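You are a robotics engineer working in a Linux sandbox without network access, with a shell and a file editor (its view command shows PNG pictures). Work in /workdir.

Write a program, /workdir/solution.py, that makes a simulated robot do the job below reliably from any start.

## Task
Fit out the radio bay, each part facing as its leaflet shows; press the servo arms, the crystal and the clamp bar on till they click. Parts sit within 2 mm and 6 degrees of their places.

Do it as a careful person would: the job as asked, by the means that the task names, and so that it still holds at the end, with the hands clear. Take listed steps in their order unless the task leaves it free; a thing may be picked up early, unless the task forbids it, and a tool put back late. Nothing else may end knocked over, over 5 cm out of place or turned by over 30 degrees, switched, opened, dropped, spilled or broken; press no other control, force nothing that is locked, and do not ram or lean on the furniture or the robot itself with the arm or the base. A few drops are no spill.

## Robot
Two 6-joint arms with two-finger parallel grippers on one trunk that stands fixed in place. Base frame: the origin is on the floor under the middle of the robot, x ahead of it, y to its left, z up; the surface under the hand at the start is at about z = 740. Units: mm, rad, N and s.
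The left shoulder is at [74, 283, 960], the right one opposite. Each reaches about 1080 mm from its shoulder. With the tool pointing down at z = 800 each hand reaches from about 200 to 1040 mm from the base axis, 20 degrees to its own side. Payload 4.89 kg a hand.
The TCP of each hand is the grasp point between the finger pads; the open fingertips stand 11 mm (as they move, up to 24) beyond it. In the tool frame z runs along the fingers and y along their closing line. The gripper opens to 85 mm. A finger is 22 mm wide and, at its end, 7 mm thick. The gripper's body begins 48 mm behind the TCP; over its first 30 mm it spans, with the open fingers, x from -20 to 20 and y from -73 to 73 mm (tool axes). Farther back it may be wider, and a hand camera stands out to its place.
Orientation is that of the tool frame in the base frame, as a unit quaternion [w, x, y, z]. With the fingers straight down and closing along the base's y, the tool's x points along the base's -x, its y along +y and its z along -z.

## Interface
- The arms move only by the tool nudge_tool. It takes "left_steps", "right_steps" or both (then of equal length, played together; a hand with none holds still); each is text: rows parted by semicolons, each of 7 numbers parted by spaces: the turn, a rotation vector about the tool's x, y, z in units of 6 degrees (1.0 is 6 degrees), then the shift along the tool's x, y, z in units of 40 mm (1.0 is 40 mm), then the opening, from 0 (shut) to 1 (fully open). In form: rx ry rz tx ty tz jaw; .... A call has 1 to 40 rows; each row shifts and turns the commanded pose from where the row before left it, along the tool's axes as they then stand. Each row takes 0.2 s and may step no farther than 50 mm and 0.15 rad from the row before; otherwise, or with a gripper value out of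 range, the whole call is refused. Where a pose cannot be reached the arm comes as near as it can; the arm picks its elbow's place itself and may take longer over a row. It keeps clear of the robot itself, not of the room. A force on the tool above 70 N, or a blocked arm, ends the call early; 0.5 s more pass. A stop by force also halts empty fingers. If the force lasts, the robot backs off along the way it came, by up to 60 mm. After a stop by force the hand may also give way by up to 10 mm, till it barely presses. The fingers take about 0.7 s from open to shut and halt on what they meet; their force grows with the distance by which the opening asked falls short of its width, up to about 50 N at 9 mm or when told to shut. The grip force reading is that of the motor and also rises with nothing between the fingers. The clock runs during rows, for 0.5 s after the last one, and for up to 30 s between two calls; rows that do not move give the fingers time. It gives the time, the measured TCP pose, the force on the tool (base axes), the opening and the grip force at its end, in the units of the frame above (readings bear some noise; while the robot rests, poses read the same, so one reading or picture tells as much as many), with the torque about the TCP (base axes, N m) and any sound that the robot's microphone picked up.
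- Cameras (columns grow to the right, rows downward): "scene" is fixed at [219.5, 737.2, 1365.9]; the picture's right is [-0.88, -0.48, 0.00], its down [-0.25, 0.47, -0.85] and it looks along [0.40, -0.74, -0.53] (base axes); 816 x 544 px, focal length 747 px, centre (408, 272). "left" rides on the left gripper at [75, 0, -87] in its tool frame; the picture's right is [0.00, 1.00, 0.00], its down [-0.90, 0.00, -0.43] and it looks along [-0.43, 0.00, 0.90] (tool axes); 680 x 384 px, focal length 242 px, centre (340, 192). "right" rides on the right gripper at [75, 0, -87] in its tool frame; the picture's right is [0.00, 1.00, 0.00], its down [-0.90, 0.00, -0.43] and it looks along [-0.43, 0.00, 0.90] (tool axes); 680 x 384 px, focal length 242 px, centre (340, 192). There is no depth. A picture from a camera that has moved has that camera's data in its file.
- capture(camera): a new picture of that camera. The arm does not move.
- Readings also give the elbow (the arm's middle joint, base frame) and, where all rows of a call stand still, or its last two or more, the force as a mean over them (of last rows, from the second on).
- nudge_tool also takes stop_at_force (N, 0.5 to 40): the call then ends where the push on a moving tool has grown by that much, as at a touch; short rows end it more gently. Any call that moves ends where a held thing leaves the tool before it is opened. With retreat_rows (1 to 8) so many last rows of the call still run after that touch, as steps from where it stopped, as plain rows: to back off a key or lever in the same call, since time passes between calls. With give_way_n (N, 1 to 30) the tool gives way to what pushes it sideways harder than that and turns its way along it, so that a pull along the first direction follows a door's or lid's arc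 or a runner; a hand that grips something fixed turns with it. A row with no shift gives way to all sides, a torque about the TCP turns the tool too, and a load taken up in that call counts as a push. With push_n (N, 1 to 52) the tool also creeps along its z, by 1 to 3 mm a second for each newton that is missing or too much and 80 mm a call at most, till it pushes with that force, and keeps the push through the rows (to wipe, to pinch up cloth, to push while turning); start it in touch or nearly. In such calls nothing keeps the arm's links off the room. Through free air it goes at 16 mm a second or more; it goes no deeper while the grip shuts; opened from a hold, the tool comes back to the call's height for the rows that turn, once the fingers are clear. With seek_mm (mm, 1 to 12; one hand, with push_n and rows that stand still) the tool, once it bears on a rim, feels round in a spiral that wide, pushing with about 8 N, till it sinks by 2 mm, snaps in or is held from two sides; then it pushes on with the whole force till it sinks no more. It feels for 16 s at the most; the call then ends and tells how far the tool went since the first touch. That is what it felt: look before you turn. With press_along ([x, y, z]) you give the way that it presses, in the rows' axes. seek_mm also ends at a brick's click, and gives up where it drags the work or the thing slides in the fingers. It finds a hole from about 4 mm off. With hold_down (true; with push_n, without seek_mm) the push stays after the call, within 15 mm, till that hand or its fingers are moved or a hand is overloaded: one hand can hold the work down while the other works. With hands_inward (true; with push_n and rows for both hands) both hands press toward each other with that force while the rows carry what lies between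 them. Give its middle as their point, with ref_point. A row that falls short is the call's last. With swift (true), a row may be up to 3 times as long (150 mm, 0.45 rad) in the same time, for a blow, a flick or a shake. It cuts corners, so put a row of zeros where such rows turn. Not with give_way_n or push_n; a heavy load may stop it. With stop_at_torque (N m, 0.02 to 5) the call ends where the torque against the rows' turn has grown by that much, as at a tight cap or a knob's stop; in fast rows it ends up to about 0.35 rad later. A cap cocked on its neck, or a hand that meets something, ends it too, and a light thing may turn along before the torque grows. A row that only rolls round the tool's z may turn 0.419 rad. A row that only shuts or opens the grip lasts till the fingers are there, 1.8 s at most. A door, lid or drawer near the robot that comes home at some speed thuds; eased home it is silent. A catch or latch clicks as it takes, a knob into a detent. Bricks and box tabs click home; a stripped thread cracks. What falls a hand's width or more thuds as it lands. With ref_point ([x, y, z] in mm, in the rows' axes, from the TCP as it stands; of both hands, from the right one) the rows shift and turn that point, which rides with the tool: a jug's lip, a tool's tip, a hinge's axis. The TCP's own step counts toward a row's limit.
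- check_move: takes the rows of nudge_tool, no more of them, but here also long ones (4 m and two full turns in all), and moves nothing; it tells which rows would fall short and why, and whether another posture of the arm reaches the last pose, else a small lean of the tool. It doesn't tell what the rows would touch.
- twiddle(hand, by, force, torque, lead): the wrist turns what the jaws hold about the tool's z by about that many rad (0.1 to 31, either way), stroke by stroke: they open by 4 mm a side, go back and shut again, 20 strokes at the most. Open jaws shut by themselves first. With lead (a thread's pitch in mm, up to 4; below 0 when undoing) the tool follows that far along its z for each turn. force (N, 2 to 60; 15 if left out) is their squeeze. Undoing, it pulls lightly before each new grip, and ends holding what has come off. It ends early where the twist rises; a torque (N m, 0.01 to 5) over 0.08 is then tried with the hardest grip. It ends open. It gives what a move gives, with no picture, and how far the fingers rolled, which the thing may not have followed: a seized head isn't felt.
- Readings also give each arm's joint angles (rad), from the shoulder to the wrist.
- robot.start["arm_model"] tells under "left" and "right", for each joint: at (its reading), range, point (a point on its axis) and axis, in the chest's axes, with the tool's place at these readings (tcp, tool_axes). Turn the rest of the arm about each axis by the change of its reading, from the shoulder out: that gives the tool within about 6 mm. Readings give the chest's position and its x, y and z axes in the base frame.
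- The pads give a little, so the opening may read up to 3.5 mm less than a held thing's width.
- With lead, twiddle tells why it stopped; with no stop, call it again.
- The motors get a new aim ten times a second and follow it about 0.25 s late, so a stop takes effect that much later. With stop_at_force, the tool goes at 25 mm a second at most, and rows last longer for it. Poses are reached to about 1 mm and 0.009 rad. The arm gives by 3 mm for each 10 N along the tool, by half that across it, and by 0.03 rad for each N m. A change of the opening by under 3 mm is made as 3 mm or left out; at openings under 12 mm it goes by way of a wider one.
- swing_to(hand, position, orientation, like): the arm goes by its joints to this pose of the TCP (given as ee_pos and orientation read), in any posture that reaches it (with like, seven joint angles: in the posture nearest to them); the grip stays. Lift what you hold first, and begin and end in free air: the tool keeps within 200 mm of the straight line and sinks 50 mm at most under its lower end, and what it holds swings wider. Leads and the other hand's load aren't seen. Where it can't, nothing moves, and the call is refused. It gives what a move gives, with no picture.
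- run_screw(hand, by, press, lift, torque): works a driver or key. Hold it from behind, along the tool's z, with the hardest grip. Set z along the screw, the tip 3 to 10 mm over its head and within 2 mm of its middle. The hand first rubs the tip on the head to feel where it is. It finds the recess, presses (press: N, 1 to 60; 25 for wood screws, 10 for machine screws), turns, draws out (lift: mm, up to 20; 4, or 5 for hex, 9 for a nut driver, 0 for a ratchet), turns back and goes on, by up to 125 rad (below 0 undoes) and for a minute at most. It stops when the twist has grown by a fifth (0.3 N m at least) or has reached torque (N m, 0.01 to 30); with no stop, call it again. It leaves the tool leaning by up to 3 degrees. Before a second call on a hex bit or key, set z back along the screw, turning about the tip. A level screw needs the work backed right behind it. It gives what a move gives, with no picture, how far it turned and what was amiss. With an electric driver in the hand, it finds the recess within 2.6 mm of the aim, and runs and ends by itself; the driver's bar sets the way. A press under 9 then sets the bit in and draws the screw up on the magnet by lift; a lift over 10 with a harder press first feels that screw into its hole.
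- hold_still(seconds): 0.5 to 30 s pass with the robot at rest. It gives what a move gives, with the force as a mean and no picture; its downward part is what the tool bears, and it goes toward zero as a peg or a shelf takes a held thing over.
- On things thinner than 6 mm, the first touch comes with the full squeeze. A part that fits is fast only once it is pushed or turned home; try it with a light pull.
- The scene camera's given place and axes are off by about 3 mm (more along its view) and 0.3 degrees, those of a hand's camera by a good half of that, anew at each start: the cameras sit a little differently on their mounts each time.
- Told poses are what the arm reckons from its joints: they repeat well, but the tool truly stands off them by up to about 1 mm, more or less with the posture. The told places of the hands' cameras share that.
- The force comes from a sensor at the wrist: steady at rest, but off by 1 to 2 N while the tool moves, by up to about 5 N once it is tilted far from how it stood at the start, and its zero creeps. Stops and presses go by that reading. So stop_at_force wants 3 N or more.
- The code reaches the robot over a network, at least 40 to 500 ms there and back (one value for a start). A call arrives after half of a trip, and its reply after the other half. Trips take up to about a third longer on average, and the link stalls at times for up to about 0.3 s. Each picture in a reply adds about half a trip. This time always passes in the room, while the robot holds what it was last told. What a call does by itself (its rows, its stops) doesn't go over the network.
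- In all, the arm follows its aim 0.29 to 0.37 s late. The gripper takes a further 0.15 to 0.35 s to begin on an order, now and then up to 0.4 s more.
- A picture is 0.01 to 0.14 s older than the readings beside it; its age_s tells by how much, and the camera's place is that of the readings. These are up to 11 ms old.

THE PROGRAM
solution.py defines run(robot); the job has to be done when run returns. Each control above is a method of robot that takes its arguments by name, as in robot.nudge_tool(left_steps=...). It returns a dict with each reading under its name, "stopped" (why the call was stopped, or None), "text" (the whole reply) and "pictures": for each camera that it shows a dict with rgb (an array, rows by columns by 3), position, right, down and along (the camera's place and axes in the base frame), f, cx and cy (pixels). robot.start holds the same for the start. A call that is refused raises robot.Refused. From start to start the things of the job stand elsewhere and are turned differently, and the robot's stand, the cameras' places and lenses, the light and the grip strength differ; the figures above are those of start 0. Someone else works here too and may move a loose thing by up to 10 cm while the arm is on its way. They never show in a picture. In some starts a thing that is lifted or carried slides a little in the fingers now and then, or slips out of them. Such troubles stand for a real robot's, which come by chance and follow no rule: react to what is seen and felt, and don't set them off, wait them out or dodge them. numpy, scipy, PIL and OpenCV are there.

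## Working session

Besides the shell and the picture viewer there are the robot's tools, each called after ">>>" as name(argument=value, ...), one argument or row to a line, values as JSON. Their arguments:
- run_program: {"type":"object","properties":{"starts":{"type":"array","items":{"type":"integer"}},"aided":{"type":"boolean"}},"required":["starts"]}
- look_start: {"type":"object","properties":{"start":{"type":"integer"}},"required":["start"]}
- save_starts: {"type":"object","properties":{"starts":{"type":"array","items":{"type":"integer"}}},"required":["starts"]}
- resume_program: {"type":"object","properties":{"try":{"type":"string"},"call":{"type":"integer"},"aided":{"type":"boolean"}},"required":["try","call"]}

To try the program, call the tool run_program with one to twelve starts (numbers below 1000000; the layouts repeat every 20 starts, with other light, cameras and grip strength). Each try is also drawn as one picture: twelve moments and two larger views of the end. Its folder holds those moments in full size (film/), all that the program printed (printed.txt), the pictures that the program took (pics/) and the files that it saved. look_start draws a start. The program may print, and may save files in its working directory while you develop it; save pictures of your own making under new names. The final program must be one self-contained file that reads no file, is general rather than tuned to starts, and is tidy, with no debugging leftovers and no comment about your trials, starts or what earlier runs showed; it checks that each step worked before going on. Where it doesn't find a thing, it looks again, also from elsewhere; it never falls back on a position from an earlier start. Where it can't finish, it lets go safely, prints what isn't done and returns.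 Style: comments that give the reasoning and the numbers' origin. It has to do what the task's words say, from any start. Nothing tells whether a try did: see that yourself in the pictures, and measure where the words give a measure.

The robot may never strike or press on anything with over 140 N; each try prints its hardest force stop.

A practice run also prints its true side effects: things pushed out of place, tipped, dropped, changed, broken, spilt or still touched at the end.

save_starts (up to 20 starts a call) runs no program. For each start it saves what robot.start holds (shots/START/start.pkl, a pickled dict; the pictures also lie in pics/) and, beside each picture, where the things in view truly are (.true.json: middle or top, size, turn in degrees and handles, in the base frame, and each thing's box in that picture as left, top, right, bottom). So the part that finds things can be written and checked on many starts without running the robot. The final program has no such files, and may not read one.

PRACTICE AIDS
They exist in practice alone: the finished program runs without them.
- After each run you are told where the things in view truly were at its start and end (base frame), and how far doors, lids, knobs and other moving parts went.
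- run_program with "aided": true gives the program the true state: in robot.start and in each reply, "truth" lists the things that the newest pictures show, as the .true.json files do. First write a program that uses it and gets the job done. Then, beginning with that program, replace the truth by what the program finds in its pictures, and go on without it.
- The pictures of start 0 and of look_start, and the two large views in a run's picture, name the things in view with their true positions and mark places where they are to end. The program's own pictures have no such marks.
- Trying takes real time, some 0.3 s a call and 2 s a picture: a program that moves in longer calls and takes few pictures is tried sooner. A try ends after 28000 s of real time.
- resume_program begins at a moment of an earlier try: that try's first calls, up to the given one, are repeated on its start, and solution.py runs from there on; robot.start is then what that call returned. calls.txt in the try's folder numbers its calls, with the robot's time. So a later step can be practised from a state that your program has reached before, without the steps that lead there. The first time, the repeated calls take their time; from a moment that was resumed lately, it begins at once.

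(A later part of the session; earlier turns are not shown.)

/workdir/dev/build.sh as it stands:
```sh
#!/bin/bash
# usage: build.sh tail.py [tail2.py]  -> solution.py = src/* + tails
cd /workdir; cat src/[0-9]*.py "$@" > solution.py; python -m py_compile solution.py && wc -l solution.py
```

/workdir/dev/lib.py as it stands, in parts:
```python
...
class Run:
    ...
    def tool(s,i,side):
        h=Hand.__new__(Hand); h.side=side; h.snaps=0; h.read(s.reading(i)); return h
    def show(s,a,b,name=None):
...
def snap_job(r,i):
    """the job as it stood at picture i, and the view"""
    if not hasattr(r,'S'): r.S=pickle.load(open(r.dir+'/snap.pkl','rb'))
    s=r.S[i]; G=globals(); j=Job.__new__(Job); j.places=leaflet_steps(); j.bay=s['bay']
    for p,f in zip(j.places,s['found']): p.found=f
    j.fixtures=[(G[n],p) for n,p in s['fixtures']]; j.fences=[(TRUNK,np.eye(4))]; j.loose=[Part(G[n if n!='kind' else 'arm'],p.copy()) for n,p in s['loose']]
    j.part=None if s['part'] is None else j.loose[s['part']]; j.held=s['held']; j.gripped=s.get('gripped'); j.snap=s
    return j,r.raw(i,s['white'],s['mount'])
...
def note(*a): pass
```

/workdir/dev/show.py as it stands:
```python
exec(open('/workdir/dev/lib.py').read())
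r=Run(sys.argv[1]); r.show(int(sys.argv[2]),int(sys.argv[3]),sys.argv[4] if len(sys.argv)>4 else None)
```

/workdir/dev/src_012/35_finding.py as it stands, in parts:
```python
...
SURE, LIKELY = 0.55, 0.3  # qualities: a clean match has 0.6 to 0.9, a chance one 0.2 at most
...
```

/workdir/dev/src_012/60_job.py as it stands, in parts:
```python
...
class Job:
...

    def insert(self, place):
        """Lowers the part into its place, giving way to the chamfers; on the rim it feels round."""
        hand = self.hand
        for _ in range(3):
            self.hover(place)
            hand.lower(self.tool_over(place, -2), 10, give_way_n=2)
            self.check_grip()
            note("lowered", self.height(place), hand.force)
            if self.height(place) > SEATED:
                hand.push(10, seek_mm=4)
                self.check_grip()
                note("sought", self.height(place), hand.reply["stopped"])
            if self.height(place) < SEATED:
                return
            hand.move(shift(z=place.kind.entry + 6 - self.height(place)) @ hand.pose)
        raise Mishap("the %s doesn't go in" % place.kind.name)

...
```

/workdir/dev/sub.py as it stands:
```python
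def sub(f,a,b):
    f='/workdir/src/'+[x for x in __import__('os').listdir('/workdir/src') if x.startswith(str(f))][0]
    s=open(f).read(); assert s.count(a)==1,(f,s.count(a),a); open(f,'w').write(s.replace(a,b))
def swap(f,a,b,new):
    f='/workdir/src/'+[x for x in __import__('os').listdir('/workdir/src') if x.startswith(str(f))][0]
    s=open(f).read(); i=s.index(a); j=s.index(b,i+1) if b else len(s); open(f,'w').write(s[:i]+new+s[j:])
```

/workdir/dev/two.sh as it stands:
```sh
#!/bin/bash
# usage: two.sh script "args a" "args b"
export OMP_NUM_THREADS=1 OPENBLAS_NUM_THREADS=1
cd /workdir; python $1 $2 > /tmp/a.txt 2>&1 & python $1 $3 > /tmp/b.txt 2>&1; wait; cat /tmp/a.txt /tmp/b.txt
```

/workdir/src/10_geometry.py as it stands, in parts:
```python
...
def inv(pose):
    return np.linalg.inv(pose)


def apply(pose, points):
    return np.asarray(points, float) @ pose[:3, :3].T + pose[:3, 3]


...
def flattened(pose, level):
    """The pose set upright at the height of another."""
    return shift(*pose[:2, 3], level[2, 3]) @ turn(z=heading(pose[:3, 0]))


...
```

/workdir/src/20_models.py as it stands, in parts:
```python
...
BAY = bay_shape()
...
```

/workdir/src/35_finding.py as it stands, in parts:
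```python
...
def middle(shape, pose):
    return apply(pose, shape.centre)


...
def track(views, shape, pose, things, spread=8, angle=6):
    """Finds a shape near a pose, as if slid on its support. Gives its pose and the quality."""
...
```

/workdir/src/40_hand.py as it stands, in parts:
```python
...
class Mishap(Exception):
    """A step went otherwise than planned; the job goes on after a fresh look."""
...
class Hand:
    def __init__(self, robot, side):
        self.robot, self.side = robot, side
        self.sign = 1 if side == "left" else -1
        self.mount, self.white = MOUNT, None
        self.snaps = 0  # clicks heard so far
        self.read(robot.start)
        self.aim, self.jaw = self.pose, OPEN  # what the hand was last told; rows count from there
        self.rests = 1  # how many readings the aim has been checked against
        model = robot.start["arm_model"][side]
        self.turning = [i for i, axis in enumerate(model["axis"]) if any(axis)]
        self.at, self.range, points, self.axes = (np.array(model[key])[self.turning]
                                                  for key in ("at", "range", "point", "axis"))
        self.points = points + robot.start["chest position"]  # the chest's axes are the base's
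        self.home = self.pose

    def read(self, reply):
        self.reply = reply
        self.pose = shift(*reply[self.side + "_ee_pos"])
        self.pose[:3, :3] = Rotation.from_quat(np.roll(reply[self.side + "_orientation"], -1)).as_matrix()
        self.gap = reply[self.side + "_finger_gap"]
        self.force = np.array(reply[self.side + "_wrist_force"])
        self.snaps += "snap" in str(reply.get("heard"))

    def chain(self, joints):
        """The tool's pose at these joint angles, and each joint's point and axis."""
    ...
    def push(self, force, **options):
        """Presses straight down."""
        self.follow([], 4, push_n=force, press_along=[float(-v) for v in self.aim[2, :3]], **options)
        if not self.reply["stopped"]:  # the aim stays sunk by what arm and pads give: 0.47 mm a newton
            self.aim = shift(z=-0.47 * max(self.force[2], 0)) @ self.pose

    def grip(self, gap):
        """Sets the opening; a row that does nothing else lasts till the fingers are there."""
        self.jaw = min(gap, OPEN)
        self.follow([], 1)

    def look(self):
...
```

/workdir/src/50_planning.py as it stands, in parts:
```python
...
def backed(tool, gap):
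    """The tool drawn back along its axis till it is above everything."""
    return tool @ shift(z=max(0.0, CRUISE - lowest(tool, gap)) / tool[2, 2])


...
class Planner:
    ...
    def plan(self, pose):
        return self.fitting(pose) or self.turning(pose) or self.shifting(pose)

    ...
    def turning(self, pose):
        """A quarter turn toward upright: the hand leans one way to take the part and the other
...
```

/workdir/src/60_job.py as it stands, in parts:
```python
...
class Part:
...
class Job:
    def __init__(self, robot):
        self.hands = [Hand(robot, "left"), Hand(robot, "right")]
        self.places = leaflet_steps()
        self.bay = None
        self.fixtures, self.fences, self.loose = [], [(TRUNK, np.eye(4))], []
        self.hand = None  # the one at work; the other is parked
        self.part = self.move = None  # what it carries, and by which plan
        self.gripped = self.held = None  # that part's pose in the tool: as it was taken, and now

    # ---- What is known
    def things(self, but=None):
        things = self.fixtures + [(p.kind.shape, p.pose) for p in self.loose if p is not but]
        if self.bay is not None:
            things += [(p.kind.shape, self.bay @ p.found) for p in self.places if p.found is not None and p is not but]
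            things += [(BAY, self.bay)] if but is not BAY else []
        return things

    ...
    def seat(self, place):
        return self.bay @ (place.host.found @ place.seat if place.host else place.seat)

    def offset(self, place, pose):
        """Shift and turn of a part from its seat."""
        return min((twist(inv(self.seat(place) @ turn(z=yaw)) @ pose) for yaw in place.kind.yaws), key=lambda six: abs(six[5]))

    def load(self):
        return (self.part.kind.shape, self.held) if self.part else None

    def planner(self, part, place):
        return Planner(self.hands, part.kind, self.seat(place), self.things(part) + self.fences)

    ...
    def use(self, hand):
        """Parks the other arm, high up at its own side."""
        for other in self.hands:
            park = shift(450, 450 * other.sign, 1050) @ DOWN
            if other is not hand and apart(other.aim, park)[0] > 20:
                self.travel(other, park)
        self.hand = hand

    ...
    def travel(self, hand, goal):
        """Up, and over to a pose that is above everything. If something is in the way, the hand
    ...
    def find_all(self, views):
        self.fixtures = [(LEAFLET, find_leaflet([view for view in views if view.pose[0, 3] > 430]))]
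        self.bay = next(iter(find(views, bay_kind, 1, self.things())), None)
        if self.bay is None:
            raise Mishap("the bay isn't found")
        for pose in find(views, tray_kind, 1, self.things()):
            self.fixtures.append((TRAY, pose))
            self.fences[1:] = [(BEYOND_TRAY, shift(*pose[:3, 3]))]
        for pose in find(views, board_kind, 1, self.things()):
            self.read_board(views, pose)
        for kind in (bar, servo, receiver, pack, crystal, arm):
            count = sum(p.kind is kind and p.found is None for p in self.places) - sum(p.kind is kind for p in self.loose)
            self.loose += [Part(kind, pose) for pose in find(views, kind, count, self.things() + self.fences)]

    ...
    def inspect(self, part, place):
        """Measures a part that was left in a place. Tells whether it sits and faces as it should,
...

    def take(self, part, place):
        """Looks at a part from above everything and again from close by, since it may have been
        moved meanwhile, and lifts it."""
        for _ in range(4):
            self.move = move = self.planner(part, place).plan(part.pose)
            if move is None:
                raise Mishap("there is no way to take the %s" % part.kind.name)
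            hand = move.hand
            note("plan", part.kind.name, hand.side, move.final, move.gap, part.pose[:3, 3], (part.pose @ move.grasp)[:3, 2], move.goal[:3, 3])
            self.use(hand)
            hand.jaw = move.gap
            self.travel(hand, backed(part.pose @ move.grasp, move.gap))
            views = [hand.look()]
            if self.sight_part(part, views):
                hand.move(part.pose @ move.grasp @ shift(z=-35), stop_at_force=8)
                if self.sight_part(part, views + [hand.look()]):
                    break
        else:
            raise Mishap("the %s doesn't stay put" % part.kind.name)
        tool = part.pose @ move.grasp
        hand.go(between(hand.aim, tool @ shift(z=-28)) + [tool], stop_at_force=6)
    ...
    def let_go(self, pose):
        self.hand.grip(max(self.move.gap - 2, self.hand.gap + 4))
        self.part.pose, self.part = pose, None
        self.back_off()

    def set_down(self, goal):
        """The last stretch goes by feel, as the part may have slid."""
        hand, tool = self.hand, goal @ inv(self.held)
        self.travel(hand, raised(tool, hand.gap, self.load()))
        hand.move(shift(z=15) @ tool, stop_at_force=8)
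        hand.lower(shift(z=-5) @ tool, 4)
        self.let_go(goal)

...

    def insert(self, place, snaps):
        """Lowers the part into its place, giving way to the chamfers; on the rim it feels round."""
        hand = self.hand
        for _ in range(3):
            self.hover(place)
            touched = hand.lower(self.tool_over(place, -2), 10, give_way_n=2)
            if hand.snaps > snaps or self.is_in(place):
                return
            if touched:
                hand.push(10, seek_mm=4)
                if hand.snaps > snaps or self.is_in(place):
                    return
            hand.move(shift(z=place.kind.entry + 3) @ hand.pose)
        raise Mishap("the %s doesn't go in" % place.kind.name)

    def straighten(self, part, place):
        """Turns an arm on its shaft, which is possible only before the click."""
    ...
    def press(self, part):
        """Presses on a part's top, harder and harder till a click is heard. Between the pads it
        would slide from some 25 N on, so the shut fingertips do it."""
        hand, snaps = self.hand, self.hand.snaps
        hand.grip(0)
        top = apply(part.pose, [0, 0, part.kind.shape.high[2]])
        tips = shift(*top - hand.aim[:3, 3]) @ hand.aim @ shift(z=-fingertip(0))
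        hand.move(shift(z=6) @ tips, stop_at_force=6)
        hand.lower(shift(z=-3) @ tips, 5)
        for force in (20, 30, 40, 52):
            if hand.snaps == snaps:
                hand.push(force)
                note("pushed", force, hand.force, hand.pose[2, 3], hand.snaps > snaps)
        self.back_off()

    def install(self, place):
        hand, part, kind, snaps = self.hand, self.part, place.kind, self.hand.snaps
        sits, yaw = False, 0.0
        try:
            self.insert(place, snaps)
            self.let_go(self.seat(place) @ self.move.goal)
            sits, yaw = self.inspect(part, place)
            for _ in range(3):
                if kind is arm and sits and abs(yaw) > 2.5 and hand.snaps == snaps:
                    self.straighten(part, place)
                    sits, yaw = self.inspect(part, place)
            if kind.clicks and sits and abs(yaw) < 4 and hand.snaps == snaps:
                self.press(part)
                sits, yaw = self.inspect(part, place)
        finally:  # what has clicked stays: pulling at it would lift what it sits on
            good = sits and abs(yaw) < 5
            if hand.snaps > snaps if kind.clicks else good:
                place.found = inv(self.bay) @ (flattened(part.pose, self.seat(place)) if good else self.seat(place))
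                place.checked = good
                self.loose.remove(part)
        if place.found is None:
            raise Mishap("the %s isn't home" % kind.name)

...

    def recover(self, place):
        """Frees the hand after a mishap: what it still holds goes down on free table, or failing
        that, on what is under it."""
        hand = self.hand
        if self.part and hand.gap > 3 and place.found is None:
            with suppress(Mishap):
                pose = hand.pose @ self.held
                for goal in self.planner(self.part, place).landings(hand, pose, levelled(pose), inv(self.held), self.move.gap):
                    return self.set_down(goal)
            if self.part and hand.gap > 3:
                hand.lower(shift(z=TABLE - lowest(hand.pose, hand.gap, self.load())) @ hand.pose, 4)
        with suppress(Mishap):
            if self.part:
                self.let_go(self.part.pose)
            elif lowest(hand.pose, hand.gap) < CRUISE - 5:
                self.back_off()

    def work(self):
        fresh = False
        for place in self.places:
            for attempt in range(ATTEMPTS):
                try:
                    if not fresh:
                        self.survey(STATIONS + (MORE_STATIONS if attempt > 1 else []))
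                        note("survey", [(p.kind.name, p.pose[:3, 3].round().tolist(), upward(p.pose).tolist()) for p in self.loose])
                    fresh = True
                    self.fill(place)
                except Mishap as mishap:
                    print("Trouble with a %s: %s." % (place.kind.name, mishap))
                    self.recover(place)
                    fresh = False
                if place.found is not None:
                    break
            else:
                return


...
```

```bash
cd /workdir && cat > /tmp/e.py <<'E'
exec(open('/workdir/dev/sub.py').read())
sub(60,'''        self.gripped = self.held = None  # that part's pose in the tool: as it was taken, and now
''','''        self.gripped = self.held = None  # that part's pose in the tool: as it was taken, and now
''')
sub(60,'''    def load(self):''','''    def clicked(self):
        """Whether a click was heard since the work on this place began."""
        return any(hand.clicked for hand in self.hands)

    def load(self):''')
sub(40,"        self.snaps = 0  # clicks heard so far\n","        self.clicked = False\n")
sub(40,'''        self.snaps += "snap" in str(reply.get("heard"))

    def chain''','''        self.clicked |= "snap" in str(reply.get("heard"))

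    def chain''')
sub(40,'''        self.snaps += "snap" in str(reply.get("heard"))
''','''        self.clicked |= "snap" in str(reply.get("heard"))
''')
sub(60,'''        for kind in (bar, servo, receiver, pack, crystal, arm):
''','''        place = next(place for place in self.places if place.found is None)
        pose, mark = track(views, place.kind.shape, self.seat(place), self.things(), 1, 10)
        if mark > SURE or self.clicked():  # a mishap has left the part in its place
            self.loose.append(Part(place.kind, pose))
        for kind in (bar, servo, receiver, pack, crystal, arm):
''')
swap(60,'    def take(self','            views = [hand.look()]','''    def approach(self, part, place):
        """Plans a part's next move and brings the hand above it."""
        self.move = move = self.planner(part, place).plan(part.pose)
        if move is None:
            raise Mishap("there is no way to take the %s" % part.kind.name)
        note("plan", part.kind.name, move.hand.side, move.final, move.gap, part.pose[:3, 3], (part.pose @ move.grasp)[:3, 2], move.goal[:3, 3])
        self.use(move.hand)
        self.hand.jaw = move.gap
        self.travel(self.hand, backed(part.pose @ move.grasp, move.gap))

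    def take(self, part, place):
        """Looks at a part from above everything and again from close by, since it may have been
        moved meanwhile, and lifts it."""
        for _ in range(4):
            self.approach(part, place)
            hand, move = self.hand, self.move
''')
sub(60,'def insert(self, place, snaps):','def insert(self, place):')
s=open('/workdir/src/60_job.py').read().replace('if hand.snaps > snaps or self.is_in','if self.clicked() or self.is_in'); open('/workdir/src/60_job.py','w').write(s)
sub(60,'''        hand, snaps = self.hand, self.hand.snaps
        hand.grip(0)''','''        hand = self.hand
        hand.grip(0)''')
sub(60,'''            if hand.snaps == snaps:
                hand.push(force)
                note("pushed", force, hand.force, hand.pose[2, 3], hand.snaps > snaps)''','''            if not self.clicked():
                hand.push(force)
                note("pushed", force, hand.force, hand.pose[2, 3], self.clicked())''')
swap(60,'    def install(self','    def recover(','''    def secure(self, part, place):
        """Checks a part that lies in its place, sets it straight and presses it home if it has to
        click. Tells whether the place is now filled; if not, the part has to come out again."""
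        kind = place.kind
        sits, yaw = self.inspect(part, place)
        for _ in range(3):
            if kind is arm and sits and abs(yaw) > 2.5 and not self.clicked():
                self.straighten(part, place)
                sits, yaw = self.inspect(part, place)
        for _ in range(2):
            if kind.clicks and sits and abs(yaw) < 4 and not self.clicked():
                self.press(part)
                sits, yaw = self.inspect(part, place)
        good = sits and abs(yaw) < 5
        if self.clicked() if kind.clicks else good:  # what has clicked stays: a pull would lift its host
            place.found = inv(self.bay) @ (flattened(part.pose, self.seat(place)) if good else self.seat(place))
            place.checked = good
            self.loose.remove(part)
        return place.found is not None

    def choose(self, place):
        """The part to use next: one that is in the way on the bay, else one that needs no turning."""
        def merit(part):
            move = self.planner(part, place).plan(part.pose)
            on_bay = (np.abs(apply(inv(self.bay), middle(part.kind.shape, part.pose))[:2]) < BAY.high[:2]).all()
            return move is not None, on_bay, bool(move and move.final)

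        parts = [part for part in self.loose if part.kind is place.kind]
        if not parts:
            raise Mishap("no %s is found" % place.kind.name)
        return max(parts, key=merit)

    def fill(self, place):
        """Moves a part, by way of the table if it has to be turned or handed over, into a place."""
        part = self.choose(place)
        if np.linalg.norm(self.offset(place, part.pose)[:3]) < 3 or self.clicked():
            self.approach(part, place)
            if self.secure(part, place):
                return
        for _ in range(6):
            self.take(part, place)
            if self.move.final:
                break
            self.set_down(self.move.goal)
        else:
            raise Mishap("the %s can't be brought upright" % place.kind.name)
        self.insert(place)
        self.let_go(self.seat(place) @ self.move.goal)
        if not self.secure(part, place):
            raise Mishap("the %s isn't home" % place.kind.name)

''')
sub(60,'''        if self.part and hand.gap > 3 and place.found is None:''','''        if self.part and hand.gap > 3 and not self.clicked():''')
sub(60,'''        for place in self.places:
            for attempt''','''        for place in self.places:
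            for hand in self.hands:
                hand.clicked = False
            for attempt''')
E
python /tmp/e.py; grep -n snaps src/*; sed -i "s/h.snaps=0/h.clicked=False/; s/j.gripped=s.get('gripped');/j.gripped=s.get('gripped'); j.hands=[];/" dev/lib.py; dev/build.sh dev/tail.py; dev/two.sh dev/t18.py "start212 start211 start213 start203" "start207 start204 start209 start208"
```

```text
1623 solution.py
start212 0 13 6  30s
start212 1 56 6  19s
start212 2 235 6  11s
start212 3 281 18  28s
start212 4 329 18  19s
start211 0 13 6  18s
start213 0 13 6  19s
start203 0 13 6  17s
start203 1 199 6  10s
start207 0 13 6  47s
start207 1 227 6  11s
start204 0 13 6  23s
start204 1 189 6  10s
start204 2 248 6  12s
start209 0 13 6  30s
start209 1 164 6  22s
start208 0 13 6  38s
```

```bash
cd /workdir && python - <<'E'
exec(open('/workdir/dev/sub.py').read())
sub(60,"return move is not None, on_bay, bool(move and move.final)","return on_bay, move is not None, bool(move and move.final)")
E
dev/build.sh dev/tail.py
```

```text
1623 solution.py
```

>>> run_program(
  starts=[214,215,216,217,218,219],
  aided=true,
)

```text
start 214: the program ran to its end; ended at 701 s after 328 calls; force stops 0; side effects: none; picture: runs/015_start214/film.png
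truly, at the start (base frame, mm): radio bay middle [692.0, 71.0, 781.0], turned -96.0 degrees; standard servo middle [757.0, 313.0, 762.0], turned -23.0 degrees; standard servo middle [617.0, 260.0, 762.0], turned -7.0 degrees; standard servo middle [657.0, 352.0, 762.0], turned -152.0 degrees; radio receiver middle [495.0, -54.0, 750.0], turned -118.0 degrees; receiver pack middle [661.0, -150.0, 754.0], turned 30.0 degrees; servo arm middle [512.0, 201.0, 765.0], turned -93.0 degrees; servo arm middle [510.0, 166.0, 765.0], turned -93.0 degrees; servo arm middle [509.0, 131.0, 765.0], turned -93.0 degrees; receiver crystal middle [583.0, -77.0, 743.0], turned 20.0 degrees; clamp bar middle [504.0, 36.0, 762.0], turned -93.0 degrees; small parts board middle [508.0, 119.0, 752.0], turned -93.0 degrees; green scrap tray middle [600.0, -310.0, 757.0], turned -90.0 degrees
truly, at the end (base frame, mm): radio bay middle [692.0, 71.0, 781.0], turned -96.0 degrees; standard servo middle [681.0, -31.0, 779.0], turned -96.0 degrees; standard servo middle [686.0, 14.0, 779.0], turned 84.0 degrees; standard servo middle [691.0, 59.0, 779.0], turned -96.0 degrees; radio receiver middle [696.0, 108.0, 792.0], turned -96.0 degrees; receiver pack middle [703.0, 167.0, 796.0], turned 84.0 degrees; servo arm middle [701.0, 58.0, 802.0], turned -97.0 degrees; servo arm middle [676.0, 15.0, 802.0], turned -98.0 degrees; servo arm middle [691.0, -32.0, 802.0], turned -96.0 degrees; receiver crystal middle [684.0, 110.0, 805.0], turned 84.0 degrees; clamp bar middle [703.0, 167.0, 816.0], turned -97.0 degrees; spinner cone middle [640.0, -540.0, 894.0], turned -90.0 degrees; broken propeller middle [640.0, -533.0, 859.0], turned -90.0 degrees; drive plate middle [640.0, -540.0, 850.0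], turned -90.0 degrees; motor test stand middle [640.0, -540.0, 818.0], turned -90.0 degrees; green scrap tray middle [600.0, -310.0, 757.0], turned -90.0 degrees
#187 Trouble with a crystal: there is no clear way for the right hand.
#201 Trouble with a crystal: there is no clear way for the right hand.
#327 The radio bay is fitted out.

start 215: the program ran to its end; ended at 654 s after 331 calls; force stops 0; side effects: none; picture: runs/015_start215/film.png
truly, at the start (base frame, mm): radio bay middle [657.0, 48.0, 781.0], turned -91.0 degrees; standard servo middle [574.0, 313.0, 762.0], turned -103.0 degrees; standard servo middle [692.0, 226.0, 762.0], turned 87.0 degrees; standard servo middle [419.0, 289.0, 762.0], turned -62.0 degrees; radio receiver middle [620.0, -222.0, 750.0], turned -53.0 degrees; receiver pack middle [380.0, 58.0, 754.0], turned 161.0 degrees; servo arm middle [509.0, 70.0, 765.0], turned -91.0 degrees; servo arm middle [508.0, 35.0, 765.0], turned -91.0 degrees; servo arm middle [507.0, 0.0, 765.0], turned -91.0 degrees; receiver crystal middle [720.0, -212.0, 743.0], turned -21.0 degrees; clamp bar middle [506.0, -95.0, 762.0], turned -91.0 degrees; green scrap tray middle [600.0, -360.0, 757.0], turned -90.0 degrees; small parts board middle [507.0, -13.0, 752.0], turned -91.0 degrees; leaflet middle [888.0, -111.0, 873.0], turned -89.0 degrees; broken propeller middle [640.0, -583.0, 859.0], turned -90.0 degrees; drive plate middle [640.0, -590.0, 850.0], turned -90.0 degrees
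truly, at the end (base frame, mm): radio bay middle [657.0, 48.0, 781.0], turned -91.0 degrees; standard servo middle [657.0, 36.0, 779.0], turned -92.0 degrees; standard servo middle [656.0, -9.0, 779.0], turned 88.0 degrees; standard servo middle [655.0, -54.0, 779.0], turned -91.0 degrees; radio receiver middle [659.0, 86.0, 792.0], turned -91.0 degrees; receiver pack middle [659.0, 145.0, 796.0], turned 89.0 degrees; servo arm middle [667.0, 35.0, 802.0], turned -91.0 degrees; servo arm middle [646.0, -9.0, 802.0], turned -92.0 degrees; servo arm middle [665.0, -54.0, 802.0], turned -92.0 degrees; receiver crystal middle [647.0, 87.0, 805.0], turned -91.0 degrees; clamp bar middle [660.0, 145.0, 816.0], turned -92.0 degrees; broken propeller middle [640.0, -583.0, 859.0], turned -90.0 degrees; green scrap tray middle [600.0, -360.0, 757.0], turned -90.0 degrees; motor test stand middle [640.0, -590.0, 818.0], turned -90.0 degrees
#29 Trouble with a servo: the servo has slipped.
#95 Trouble with a servo: the left hand was stopped: stopped in row 4 (left hand): the held thing left t
#330 The radio bay is fitted out.

start 216: the program ran to its end; ended at 640 s after 278 calls; force stops 0; side effects: none; picture: runs/015_start216/film.png
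truly, at the start (base frame, mm): radio bay middle [659.0, -33.0, 781.0], turned 93.0 degrees; standard servo middle [583.0, 228.0, 762.0], turned -64.0 degrees; standard servo middle [654.0, 218.0, 762.0], turned 4.0 degrees; standard servo middle [516.0, 346.0, 762.0], turned -67.0 degrees; radio receiver middle [677.0, -220.0, 750.0], turned 160.0 degrees; receiver pack middle [376.0, -48.0, 754.0], turned -164.0 degrees; servo arm middle [484.0, 87.0, 765.0], turned -83.0 degrees; servo arm middle [489.0, 52.0, 765.0], turned -83.0 degrees; servo arm middle [493.0, 18.0, 765.0], turned -83.0 degrees; receiver crystal middle [630.0, 159.0, 743.0], turned -58.0 degrees; clamp bar middle [505.0, -77.0, 762.0], turned -83.0 degrees; green scrap tray middle [600.0, -360.0, 757.0], turned -90.0 degrees; small parts board middle [495.0, 5.0, 752.0], turned -83.0 degrees; spinner cone middle [640.0, -590.0, 894.0], turned -90.0 degrees; broken propeller middle [640.0, -583.0, 859.0], turned -90.0 degrees
truly, at the end (base frame, mm): radio bay middle [659.0, -33.0, 781.0], turned 93.0 degrees; standard servo middle [654.0, 69.0, 779.0], turned 93.0 degrees; standard servo middle [656.0, 24.0, 779.0], turned -87.0 degrees; standard servo middle [659.0, -21.0, 779.0], turned 93.0 degrees; radio receiver middle [661.0, -71.0, 792.0], turned 93.0 degrees; receiver pack middle [664.0, -130.0, 796.0], turned -87.0 degrees; servo arm middle [649.0, -22.0, 802.0], turned -88.0 degrees; servo arm middle [666.0, 24.0, 802.0], turned -87.0 degrees; servo arm middle [644.0, 68.0, 802.0], turned -87.0 degrees; receiver crystal middle [673.0, -71.0, 805.0], turned -87.0 degrees; clamp bar middle [664.0, -130.0, 816.0], turned -87.0 degrees; spinner cone middle [640.0, -590.0, 894.0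], turned -90.0 degrees; broken propeller middle [640.0, -583.0, 859.0], turned -90.0 degrees; drive plate middle [640.0, -590.0, 850.0], turned -90.0 degrees; green scrap tray middle [600.0, -360.0, 757.0], turned -90.0 degrees; motor test stand middle [640.0, -590.0, 818.0], turned -90.0 degrees
#215 Trouble with a pack: the pack isn't where it was.
#277 The radio bay is fitted out.

start 217: the program ran to its end; ended at 493 s after 274 calls; force stops 0; side effects: none; picture: runs/015_start217/film.png
truly, at the start (base frame, mm): radio bay middle [729.0, 111.0, 781.0], turned -84.0 degrees; standard servo middle [739.0, 319.0, 762.0], turned 88.0 degrees; standard servo middle [606.0, 220.0, 762.0], turned -22.0 degrees; standard servo middle [489.0, 191.0, 762.0], turned -76.0 degrees; radio receiver middle [663.0, -200.0, 750.0], turned 172.0 degrees; receiver pack middle [782.0, -106.0, 754.0], turned 170.0 degrees; servo arm middle [528.0, 109.0, 765.0], turned -97.0 degrees; servo arm middle [524.0, 74.0, 765.0], turned -97.0 degrees; servo arm middle [520.0, 39.0, 765.0], turned -97.0 degrees; receiver crystal middle [619.0, 31.0, 743.0], turned 162.0 degrees; clamp bar middle [509.0, -55.0, 762.0], turned -97.0 degrees; green scrap tray middle [650.0, -310.0, 757.0], turned -90.0 degrees; spinner cone middle [690.0, -540.0, 894.0], turned -90.0 degrees; broken propeller middle [690.0, -533.0, 859.0], turned -90.0 degrees; drive plate middle [690.0, -540.0, 850.0], turned -90.0 degrees; motor test stand middle [690.0, -540.0, 818.0], turned -90.0 degrees
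truly, at the end (base frame, mm): radio bay middle [729.0, 111.0, 781.0], turned -84.0 degrees; standard servo middle [735.0, 54.0, 779.0], turned 96.0 degrees; standard servo middle [730.0, 99.0, 779.0], turned -84.0 degrees; standard servo middle [740.0, 10.0, 779.0], turned -84.0 degrees; radio receiver middle [724.0, 148.0, 792.0], turned -84.0 degrees; receiver pack middle [717.0, 207.0, 796.0], turned 96.0 degrees; servo arm middle [740.0, 100.0, 802.0], turned -84.0 degrees; servo arm middle [725.0, 53.0, 802.0], turned -84.0 degrees; servo arm middle [750.0, 11.0, 802.0], turned -84.0 degrees; receiver crystal middle [712.0, 147.0, 805.0], turned 97.0 degrees; clamp bar middle [718.0, 207.0, 816.0], turned -83.0 degrees; broken propeller middle [690.0, -533.0, 859.0], turned -90.0 degrees; motor test stand middle [690.0, -540.0, 818.0], turned -90.0 degrees; green scrap tray middle [650.0, -310.0, 757.0], turned -90.0 degrees
#273 The radio bay is fitted out.

start 218: the program ran to its end; ended at 627 s after 283 calls; force stops 0; side effects: none; picture: runs/015_start218/film.png
truly, at the start (base frame, mm): radio bay middle [705.0, 107.0, 781.0], turned -90.0 degrees; standard servo middle [541.0, 332.0, 762.0], turned 84.0 degrees; standard servo middle [391.0, 121.0, 762.0], turned -19.0 degrees; standard servo middle [526.0, 225.0, 762.0], turned 153.0 degrees; radio receiver middle [679.0, -174.0, 750.0], turned 90.0 degrees; receiver pack middle [627.0, -105.0, 754.0], turned -122.0 degrees; servo arm middle [510.0, 155.0, 765.0], turned -90.0 degrees; servo arm middle [510.0, 120.0, 765.0], turned -90.0 degrees; servo arm middle [510.0, 85.0, 765.0], turned -90.0 degrees; receiver crystal middle [611.0, 19.0, 743.0], turned 9.0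 degrees; clamp bar middle [510.0, -10.0, 762.0], turned -90.0 degrees; green scrap tray middle [600.0, -310.0, 757.0], turned -90.0 degrees; spinner cone middle [640.0, -540.0, 894.0], turned -90.0 degrees; broken propeller middle [640.0, -533.0, 859.0], turned -90.0 degrees; drive plate middle [640.0, -540.0, 850.0], turned -90.0 degrees; small parts board middle [510.0, 72.0, 752.0], turned -90.0 degrees
truly, at the end (base frame, mm): radio bay middle [705.0, 107.0, 781.0], turned -90.0 degrees; standard servo middle [706.0, 5.0, 779.0], turned -90.0 degrees; standard servo middle [705.0, 95.0, 779.0], turned -90.0 degrees; standard servo middle [705.0, 50.0, 779.0], turned 90.0 degrees; radio receiver middle [705.0, 145.0, 792.0], turned -90.0 degrees; receiver pack middle [704.0, 204.0, 796.0], turned -89.0 degrees; servo arm middle [715.0, 96.0, 802.0], turned -90.0 degrees; servo arm middle [695.0, 50.0, 802.0], turned -90.0 degrees; servo arm middle [716.0, 5.0, 802.0], turned -90.0 degrees; receiver crystal middle [693.0, 145.0, 805.0], turned 91.0 degrees; clamp bar middle [704.0, 204.0, 816.0], turned -90.0 degrees; spinner cone middle [640.0, -540.0, 894.0], turned -90.0 degrees; broken propeller middle [640.0, -533.0, 859.0], turned -90.0 degrees; drive plate middle [640.0, -540.0, 850.0], turned -90.0 degrees; motor test stand middle [640.0, -540.0, 818.0], turned -90.0 degrees; green scrap tray middle [600.0, -310.0, 757.0], turned -90.0 degrees
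#60 Trouble with a servo: the left hand was stopped: stopped in row 4 (left hand): the held thing left t
#282 The radio bay is fitted out.

start 219: the program ran to its end; ended at 586 s after 260 calls; force stops 0; side effects: none; picture: runs/015_start219/film.png
truly, at the start (base frame, mm): radio bay middle [678.0, -94.0, 781.0], turned -95.0 degrees; standard servo middle [746.0, 212.0, 762.0], turned -162.0 degrees; standard servo middle [549.0, 226.0, 762.0], turned -153.0 degrees; standard servo middle [656.0, 148.0, 762.0], turned 157.0 degrees; radio receiver middle [366.0, -193.0, 750.0], turned -102.0 degrees; receiver pack middle [486.0, -248.0, 754.0], turned -73.0 degrees; servo arm middle [506.0, -11.0, 765.0], turned -88.0 degrees; servo arm middle [507.0, -46.0, 765.0], turned -88.0 degrees; servo arm middle [509.0, -81.0, 765.0], turned -88.0 degrees; receiver crystal middle [517.0, 94.0, 743.0], turned -67.0 degrees; clamp bar middle [512.0, -176.0, 762.0], turned -88.0 degrees; green scrap tray middle [600.0, -460.0, 757.0], turned -90.0 degrees; spinner cone middle [640.0, -690.0, 894.0], turned -90.0 degrees; broken propeller middle [640.0, -683.0, 859.0], turned -90.0 degrees; drive plate middle [640.0, -690.0, 850.0], turned -90.0 degrees; small parts board middle [509.0, -94.0, 752.0], turned -88.0 degrees
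truly, at the end (base frame, mm): radio bay middle [678.0, -94.0, 781.0], turned -95.0 degrees; standard servo middle [673.0, -150.0, 779.0], turned 85.0 degrees; standard servo middle [669.0, -195.0, 779.0], turned -95.0 degrees; standard servo middle [677.0, -106.0, 779.0], turned -95.0 degrees; radio receiver middle [682.0, -56.0, 792.0], turned -95.0 degrees; receiver pack middle [687.0, 3.0, 796.0], turned -95.0 degrees; servo arm middle [687.0, -107.0, 802.0], turned -97.0 degrees; servo arm middle [663.0, -149.0, 802.0], turned -95.0 degrees; servo arm middle [679.0, -196.0, 802.0], turned -95.0 degrees; receiver crystal middle [670.0, -55.0, 805.0], turned -95.0 degrees; clamp bar middle [687.0, 3.0, 816.0], turned -95.0 degrees; green scrap tray middle [600.0, -460.0, 757.0], turned -90.0 degrees; spinner cone middle [640.0, -690.0, 894.0], turned -90.0 degrees; folded blue t-shirt middle [570.0, 643.0, 771.0], turned -89.0 degrees; broken propeller middle [640.0, -683.0, 859.0], turned -90.0 degrees; drive plate middle [640.0, -690.0, 850.0], turned -90.0 degrees
#259 The radio bay is fitted out.
```

```bash
cd /workdir && ls runs/015_start214 runs/015_start214/film; sed -n '1,200p' runs/015_start214/notes.txt | cut -c1-200 | sed -n '75,125p'
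```

```text
runs/015_start214:
calls.txt
film
film.png
log.pkl
notes.txt
pics
printed.txt
snap.pkl
solution.py

runs/015_start214/film:
00_0s.png
01_26s.png
02_75s.png
03_98s.png
04_131s.png
05_166s.png
06_224s.png
07_281s.png
08_348s.png
09_446s.png
10_573s.png
11_701s.png
#48 127s in? [ 0.02 -0.52 -0.9   0.   -0.46 -0.05] [-0.1  0.2  2.4]
#52 133s bay [0.79] [-0.06  0.21  0.    0.    0.   -0.07]
#52 133s place servo 0.67 True [-0.05  0.49 -0.08  0.74 -0.07  0.6 ]
#52 133s plan servo left True 32.00 [755.62 312.98 740.  ] [-0. -0. -1.] [0. 0. 0.]
#54 139s sight servo [0.72 0.25] [ 0.49  0.58 -0.   -0.   -0.    0.09]
#56 142s sight servo [0.80 0.28] [-0.06 -0.27 -0.   -0.   -0.   -0.18]
#59 148s held [0.74] [ 0.19 -0.12  0.05] [-0.02 -0.26  0.03]
#62 156s held [0.79 0.75 0.77 0.76] [-0.15  0.01  0.26] [0.01 0.05 0.03]
#62 156s bay [0.82] [-0.34  0.37  0.    0.    0.    0.05]
#64 160s held [0.68 0.65 0.65 0.17] [-0.18 -0.03  0.48] [-0.01  0.22  0.05]
#64 160s bay [0.78] [ 0.47 -0.3   0.    0.    0.    0.03]
#67 166s held [0.72 0.69 0.68 0.20] [-0.24 -0.    0.55] [-0.02  0.38  0.07]
#67 166s bay [0.71] [-0.04 -0.48  0.    0.    0.    0.01]
#67 166s in? [ 0.08  1.04 -0.79 -0.1   0.11 -0.12] [-1.4  0.1  2.7]
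#71 173s bay [0.78] [ 0.09  0.47  0.    0.    0.   -0.11]
#71 173s place servo 0.73 True [-0.02  0.13 -0.08 -0.97  0.11  0.22]
#71 173s plan servo arm left True 23.40 [511.1  200.87 759.9 ] [-0.  0. -1.] [0. 0. 0.]
#73 177s sight servo arm [0.69 0.63] [-0.36  0.01  0.    0.    0.   -0.51]
#75 181s sight servo arm [0.71 0.66] [-0.09 -0.03  0.    0.    0.    0.05]
#78 186s held [0.53 0.49 0.50] [ 0.  -0.2 -0. ] [-0.02  0.09 -0.04]
#81 192s held [0.56 0.53 0.51 0.55] [ 0.03 -0.02  0.44] [-0.01  0.    0.11]
#81 192s bay [0.82] [0.03 0.14 0.   0.   0.   0.03]
#83 196s held [0.53 0.50 0.49 0.50] [ 0.04 -0.07  0.43] [-0.01 -0.02  0.26]
#83 196s bay [0.75] [-0.5  -0.14  0.    0.    0.   -0.01]
#86 201s held [0.52 0.49 0.49 0.50] [ 0.04 -0.02  0.39] [-0.01 -0.03  0.18]
#86 201s bay [0.65] [ 0.1  -0.24  0.    0.    0.    0.01]
#86 201s in? [-0.06  0.22  0.32  0.16  0.15  0.12] [-1.4  0.1  6. ]
#90 208s bay [0.79] [-0.04  0.16  0.    0.    0.   -0.  ]
#90 208s place servo arm 0.64 True [-0.02  0.17  0.03 -0.02  0.03 -0.55]
#94 217s HEARD snap
#94 217s pushed 20 [-5.4  2.  19. ] 829.60 True
#97 220s bay [0.80] [0.12 0.11 0.   0.   0.   0.01]
#97 220s place servo arm 0.68 True [ 0.01 -0.61  0.02 -0.    0.03 -0.67]
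#97 220s plan servo arm left True 23.40 [509.66 165.89 759.9 ] [-0.  0. -1.] [0. 0. 0.]
#99 224s sight servo arm [0.68 0.62] [-0.53  0.09  0.   -0.    0.    0.44]
#101 228s sight servo arm [0.72 0.67] [-0.03 -0.04  0.    0.    0.   -0.01]
#104 233s held [0.55 0.52 0.52] [ 0.32 -0.22  0.  ] [-0.02  0.11 -0.17]
#107 239s held [0.10 0.07 0.57 0.08] [ 0.03 -0.   -0.15] [ 0.06  0.01 12.02]
#107 239s bay [0.79] [ 0.04  0.11  0.    0.    0.   -0.08]
#109 243s held [0.58 0.09 0.56 0.05] [ 0.03  0.05 -0.15] [ 0.04  0.01 11.84]
#109 243s bay [0.69] [ 0.02 -0.19  0.    0.    0.   -0.1 ]
#112 247s held [0.60 0.11 0.57 0.09] [ 0.03  0.06 -0.16] [ 0.05  0.01 11.6 ]
#112 247s bay [0.73] [0.32 0.01 0.   0.   0.   0.14]
#112 247s in? [-0.    0.11  0.25 -0.02  0.11  0.88] [-1.9  0.9  6.7]
#116 254s bay [0.79] [-0.25  0.04  0.    0.    0.   -0.06]
#116 254s place servo arm 0.74 True [-0.48  0.27  0.05  0.08 -0.21 -3.02]
#124 268s bay [0.78] [ 0.03 -0.13  0.    0.    0.    0.03]
#124 268s place servo arm 0.75 True [-0.13  0.17  0.03  0.1   0.06 -1.15]
#128 277s pushed 20 [-2.8  1.5 18.9] 830.70 False
#129 279s HEARD snap
#129 279s pushed 30 [-7.8  4.5 30.3] 829.40 True
```

View /workdir/runs/015_start214/film.png

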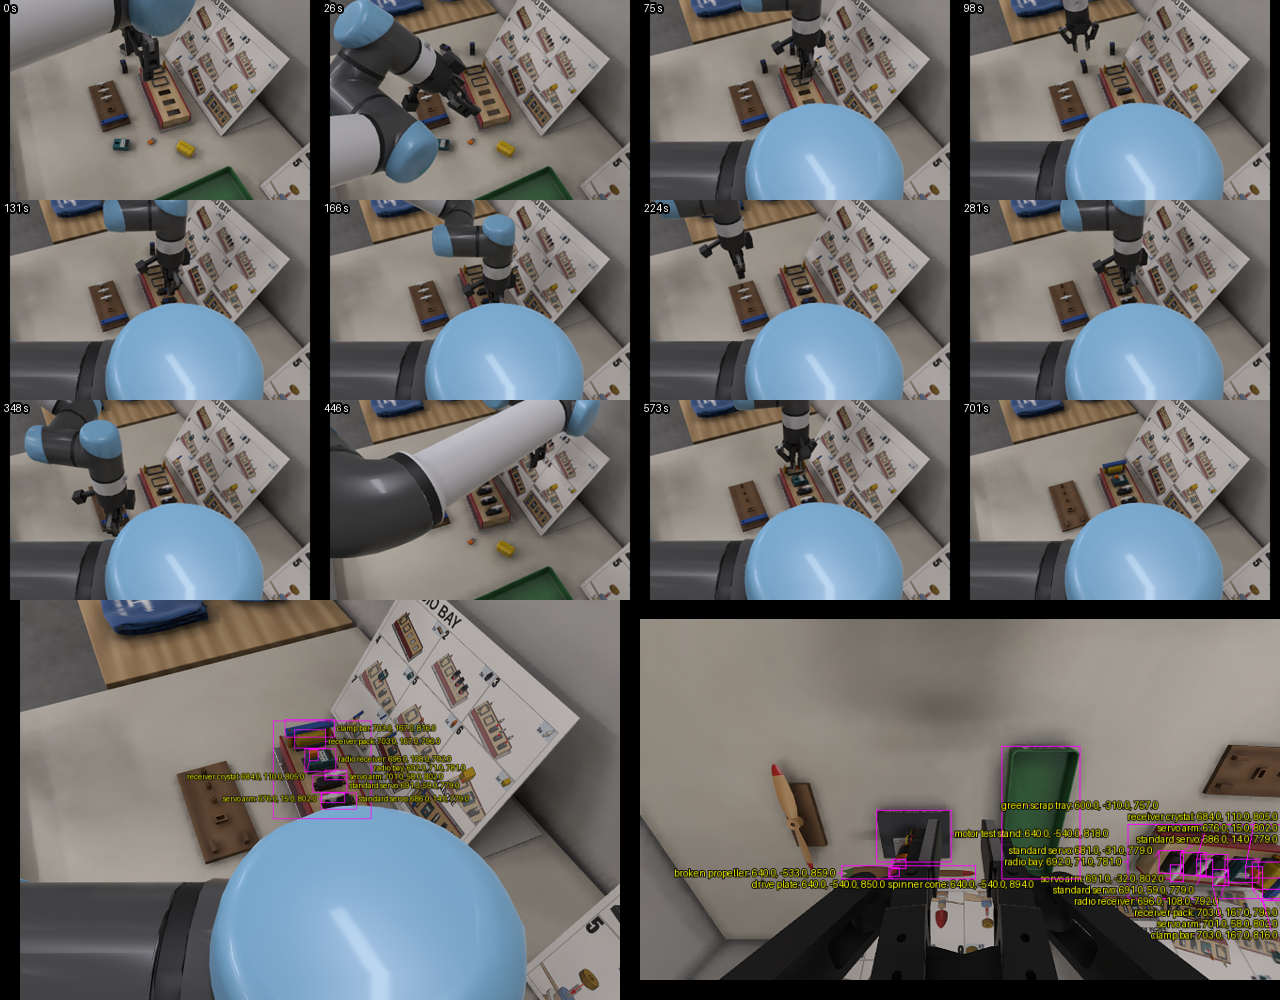

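```bash
cd /workdir && python dev/show.py start214 182 235 crystal | cut -c1-220
```

```text
182 look l true [583.0, -77.0, 743.0] yaw 20.0 tilt 90 intool [  91.24 -197.67   69.01]
       #182 372s held [0.71 0.68 0.23 0.20] [0.01 0.   0.11] [-0.01  0.2   0.03]
       #182 372s bay [0.61] [ 0.11 -0.35  0.    0.    0.   -0.04]
       #182 372s in? [-0.24  0.47 -0.52 -0.4   0.08 -0.13] [-2.7  0.9  3.2]
183 l rows 1 {} -> [695.5 109.  812.8] F [-0.2 -0.4 -0.8] gap 40.0 
184 l rows 4 {} -> [695.3 109.2 857. ] F [-0.5 -0.6 -0.8] gap 40.0 
185 l rows 1 {} -> [695.3 109.2 857. ] F [-0.3 -0.7 -1.1] gap 60.1 
186 look l true [583.0, -77.0, 743.0] yaw 20.0 tilt 90 intool [  91.05 -197.81  113.39]
       #186 379s bay [0.80] [-0.2   0.08  0.    0.    0.    0.1 ]
       #186 379s place receiver 0.69 True [-0.2  -0.05 -0.02 -0.58 -0.01 -0.09]
       #186 379s plan crystal right False 25.20 [593.42 -72.81 743.55] [ 0.64  0.3  -0.71] [ 500. -100.  740.]
187 l rows 14 {} -> [ 448.8  450.  1048.2] F [ 0.3 -0.4 -1.3] gap 60.1 
       #187 384s PRINT Trouble with a crystal: there is no clear way for the right hand.
188 r rows 10 {} -> [ 470.1 -169.7  985.1] F [ 0.4  0.  -0.4] gap 85.2 
189 look r true [583.0, -77.0, 743.0] yaw 20.0 tilt 90 intool [-113.38   93.18  241.69]
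190 r rows 9 {} -> [ 729.8 -170.   984.8] F [ 0.4  0.5 -0.4] gap 85.2 
191 look r true [583.0, -77.0, 743.0] yaw 20.0 tilt 90 intool [146.32  93.48 241.91]
192 r rows 10 {} -> [ 559.9 -115.3 1000.3] F [-0.6 -1.4 -0.4] gap 85.2 
193 look r true [583.0, -77.0, 743.0] yaw 20.0 tilt 90 intool [128.7   37.91 224.06]
194 r rows 11 {} -> [ 450.5 -449.8 1050.9] F [0.1 0.2 0.1] gap 85.2 
195 l rows 8 {} -> [469.6 239.8 985. ] F [ 0.2  0.  -0.4] gap 85.2 
196 look l true [583.0, -77.0, 743.0] yaw 20.0 tilt 90 intool [-114.18 -316.34  242.23]
197 l rows 9 {} -> [730.6 239.8 984.3] F [-0.8  0.2 -0.6] gap 85.2 
198 look l true [583.0, -77.0, 743.0] yaw 20.0 tilt 90 intool [ 147.42 -316.69  241.55]
199 l rows 11 {} -> [ 559.5  185.3 1000.3] F [ 0.5 -1.3  0.3] gap 85.2 
200 look l true [583.0, -77.0, 743.0] yaw 20.0 tilt 90 intool [ 127.33 -262.91  224.1 ]
       #200 407s trial bay 740.00 [0. 0. 1.] [691.48  70.98 781.45] 0.51 0.51
       #200 407s propped [[[691.48  70.98 781.45] [ 0. -0.  1.] 0.51]]
       #200 407s propped []
       #200 407s propped []
       #200 407s propped []
       #200 407s trial tray 740.00 [0. 0. 1.] [ 600.01 -312.06  757.5 ] 0.69 0.69
       #200 407s trial tray 740.00 [0. 0. 1.] [ 599.9  -311.86  757.5 ] 0.69 0.69
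       #200 407s propped [[[ 600.01 -312.06  757.5 ] [0. 0. 1.] 0.69] [[ 599.9  -311.86  757.5 ] [-0. -0.  1.] 0.69]]
       #200 407s propped []
       #200 407s trial board 740.00 [0. 0. 1.] [507.37 118.45 749.95] 0.76 0.76
       #200 407s trial board 740.00 [0. 0. 1.] [507.37 118.49 749.95] 0.75 0.75
       #200 407s trial pack 740.00 [0. 0. 1.] [ 660.82 -150.83  754.5 ] 0.88 0.88
       #200 407s trial pack 740.00 [0. 0. 1.] [ 660.82 -150.82  754.5 ] 0.88 0.88
       #200 407s trial pack 740.00 [0. 0. 1.] [ 660.81 -150.81  754.5 ] 0.89 0.89
       #200 407s trial pack 740.00 [0. 0. 1.] [ 660.81 -150.81  754.5 ] 0.88 0.88
       #200 407s trial crystal 740.00 [-1. -0. -0.] [571.87 -79.11 743.55] 0.40 0.40
       #200 407s trial crystal 740.00 [-1. -0. -0.] [580.36 -84.2  743.55] 0.44 0.44
       #200 407s trial crystal 740.00 [-1. -0. -0.] [583.14 -77.88 743.55] 0.75 0.75
       #200 407s trial crystal 740.00 [-1. -0. -0.] [583.15 -77.61 743.55] 0.75 0.75
       #200 407s survey [[clamp bar [504.00 36.00 758.00] [0.00 0.00 1.00]] [pack [661.00 -151.00 740.00] [0.00 0.00 1.00]] [crystal [593.00 -73.00 744.00] [-1.00 -0.00 -0.00]]]
       #200 407s plan crystal right False 25.20 [593.46 -72.75 743.55] [ 0.64  0.3  -0.71] [ 500. -100.  740.]
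201 l rows 11 {} -> [ 450.5  450.1 1050.1] F [-0.1 -1.2  0. ] gap 85.2 
       #201 422s PRINT Trouble with a crystal: there is no clear way for the right hand.
202 r rows 10 {} -> [ 469.9 -169.5  985.8] F [-0.2 -0.2 -0.1] gap 85.2 
203 look r true [583.0, -77.0, 743.0] yaw 20.0 tilt 90 intool [-112.91   93.21  242.61]
204 r rows 9 {} -> [ 729.8 -170.1  984.8] F [ 0.  -0.1  0. ] gap 85.2 
205 look r true [583.0, -77.0, 743.0] yaw 20.0 tilt 90 intool [146.5   93.29 241.91]
206 r rows 10 {} -> [ 559.7 -114.7 1000.2] F [-0.7 -1.2 -0.8] gap 85.2 
207 look r true [583.0, -77.0, 743.0] yaw 20.0 tilt 90 intool [128.4   37.42 224.12]
208 r rows 9 {} -> [ 340.8 -264.5  930.7] F [0.8 0.5 0.1] gap 85.2 
209 look r true [583.0, -77.0, 743.0] yaw 20.0 tilt 90 intool [-242.2   188.25  186.95]
210 r rows 9 {} -> [ 559.8 -295.3  930.8] F [0.5 0.1 0. ] gap 85.2 
211 look r true [583.0, -77.0, 743.0] yaw 20.0 tilt 90 intool [-157.93  152.    188.19]
212 r rows 9 {} -> [ 799.8 -265.4  930. ] F [-0.2 -0.1 -0.5] gap 85.2 
213 look r true [583.0, -77.0, 743.0] yaw 20.0 tilt 90 intool [-101.93  268.53  187.  ]
214 r rows 15 {} -> [779.3  -4.9 960.2] F [ 0.4 -0.3  0.1] gap 85.2 
215 look r true [583.0, -77.0, 743.0] yaw 20.0 tilt 90 intool [195.72 -71.62 217.88]
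216 r rows 9 {} -> [599.3  33.9 930. ] F [0.2 0.1 0.3] gap 85.2 
217 look r true [583.0, -77.0, 743.0] yaw 20.0 tilt 90 intool [-58.85 -96.26 186.56]
218 r rows 8 {} -> [399.8  -5.2 930.1] F [0.4 0.5 0.2] gap 85.2 
219 look r true [583.0, -77.0, 743.0] yaw 20.0 tilt 90 intool [-182.97  -71.81  187.32]
220 r rows 14 {} -> [ 449.9 -450.6 1050.4] F [ 0.2  0.3 -0.3] gap 85.2 
221 l rows 8 {} -> [469.8 240.  984.7] F [-0.4 -0.4 -0.5] gap 85.2 
222 look l true [583.0, -77.0, 743.0] yaw 20.0 tilt 90 intool [-115.1  -316.8   241.07]
223 l rows 9 {} -> [729.9 240.5 984.7] F [-0.7 -0.4  0.2] gap 85.2 
224 look l true [583.0, -77.0, 743.0] yaw 20.0 tilt 90 intool [ 148.65 -316.91  241.4 ]
225 l rows 11 {} -> [ 559.9  185.2 1000.1] F [-0.2 -0.8  0.8] gap 85.2 
226 look l true [583.0, -77.0, 743.0] yaw 20.0 tilt 90 intool [ 128.02 -261.3   225.2 ]
227 l rows 9 {} -> [340.2 334.2 930.3] F [-0.4 -0.9 -0.5] gap 85.2 
228 look l true [583.0, -77.0, 743.0] yaw 20.0 tilt 90 intool [-240.7  -412.65  186.82]
229 l rows 8 {} -> [559.8 364.6 929.7] F [-0.5 -0.8 -0.5] gap 85.2 
230 look l true [583.0, -77.0, 743.0] yaw 20.0 tilt 90 intool [-302.28 -323.5   185.42]
231 l rows 9 {} -> [800.  334.9 929.5] F [-1.  -0.5 -1.4] gap 85.2 
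232 look l true [583.0, -77.0, 743.0] yaw 20.0 tilt 90 intool [-313.63 -343.26  187.99]
233 l rows 15 {} -> [779.8  75.3 960.7] F [-1.2 -1.5 -0.5] gap 85.2 
234 look l true [583.0, -77.0, 743.0] yaw 20.0 tilt 90 intool [ 197.84 -150.64  217.91]
```

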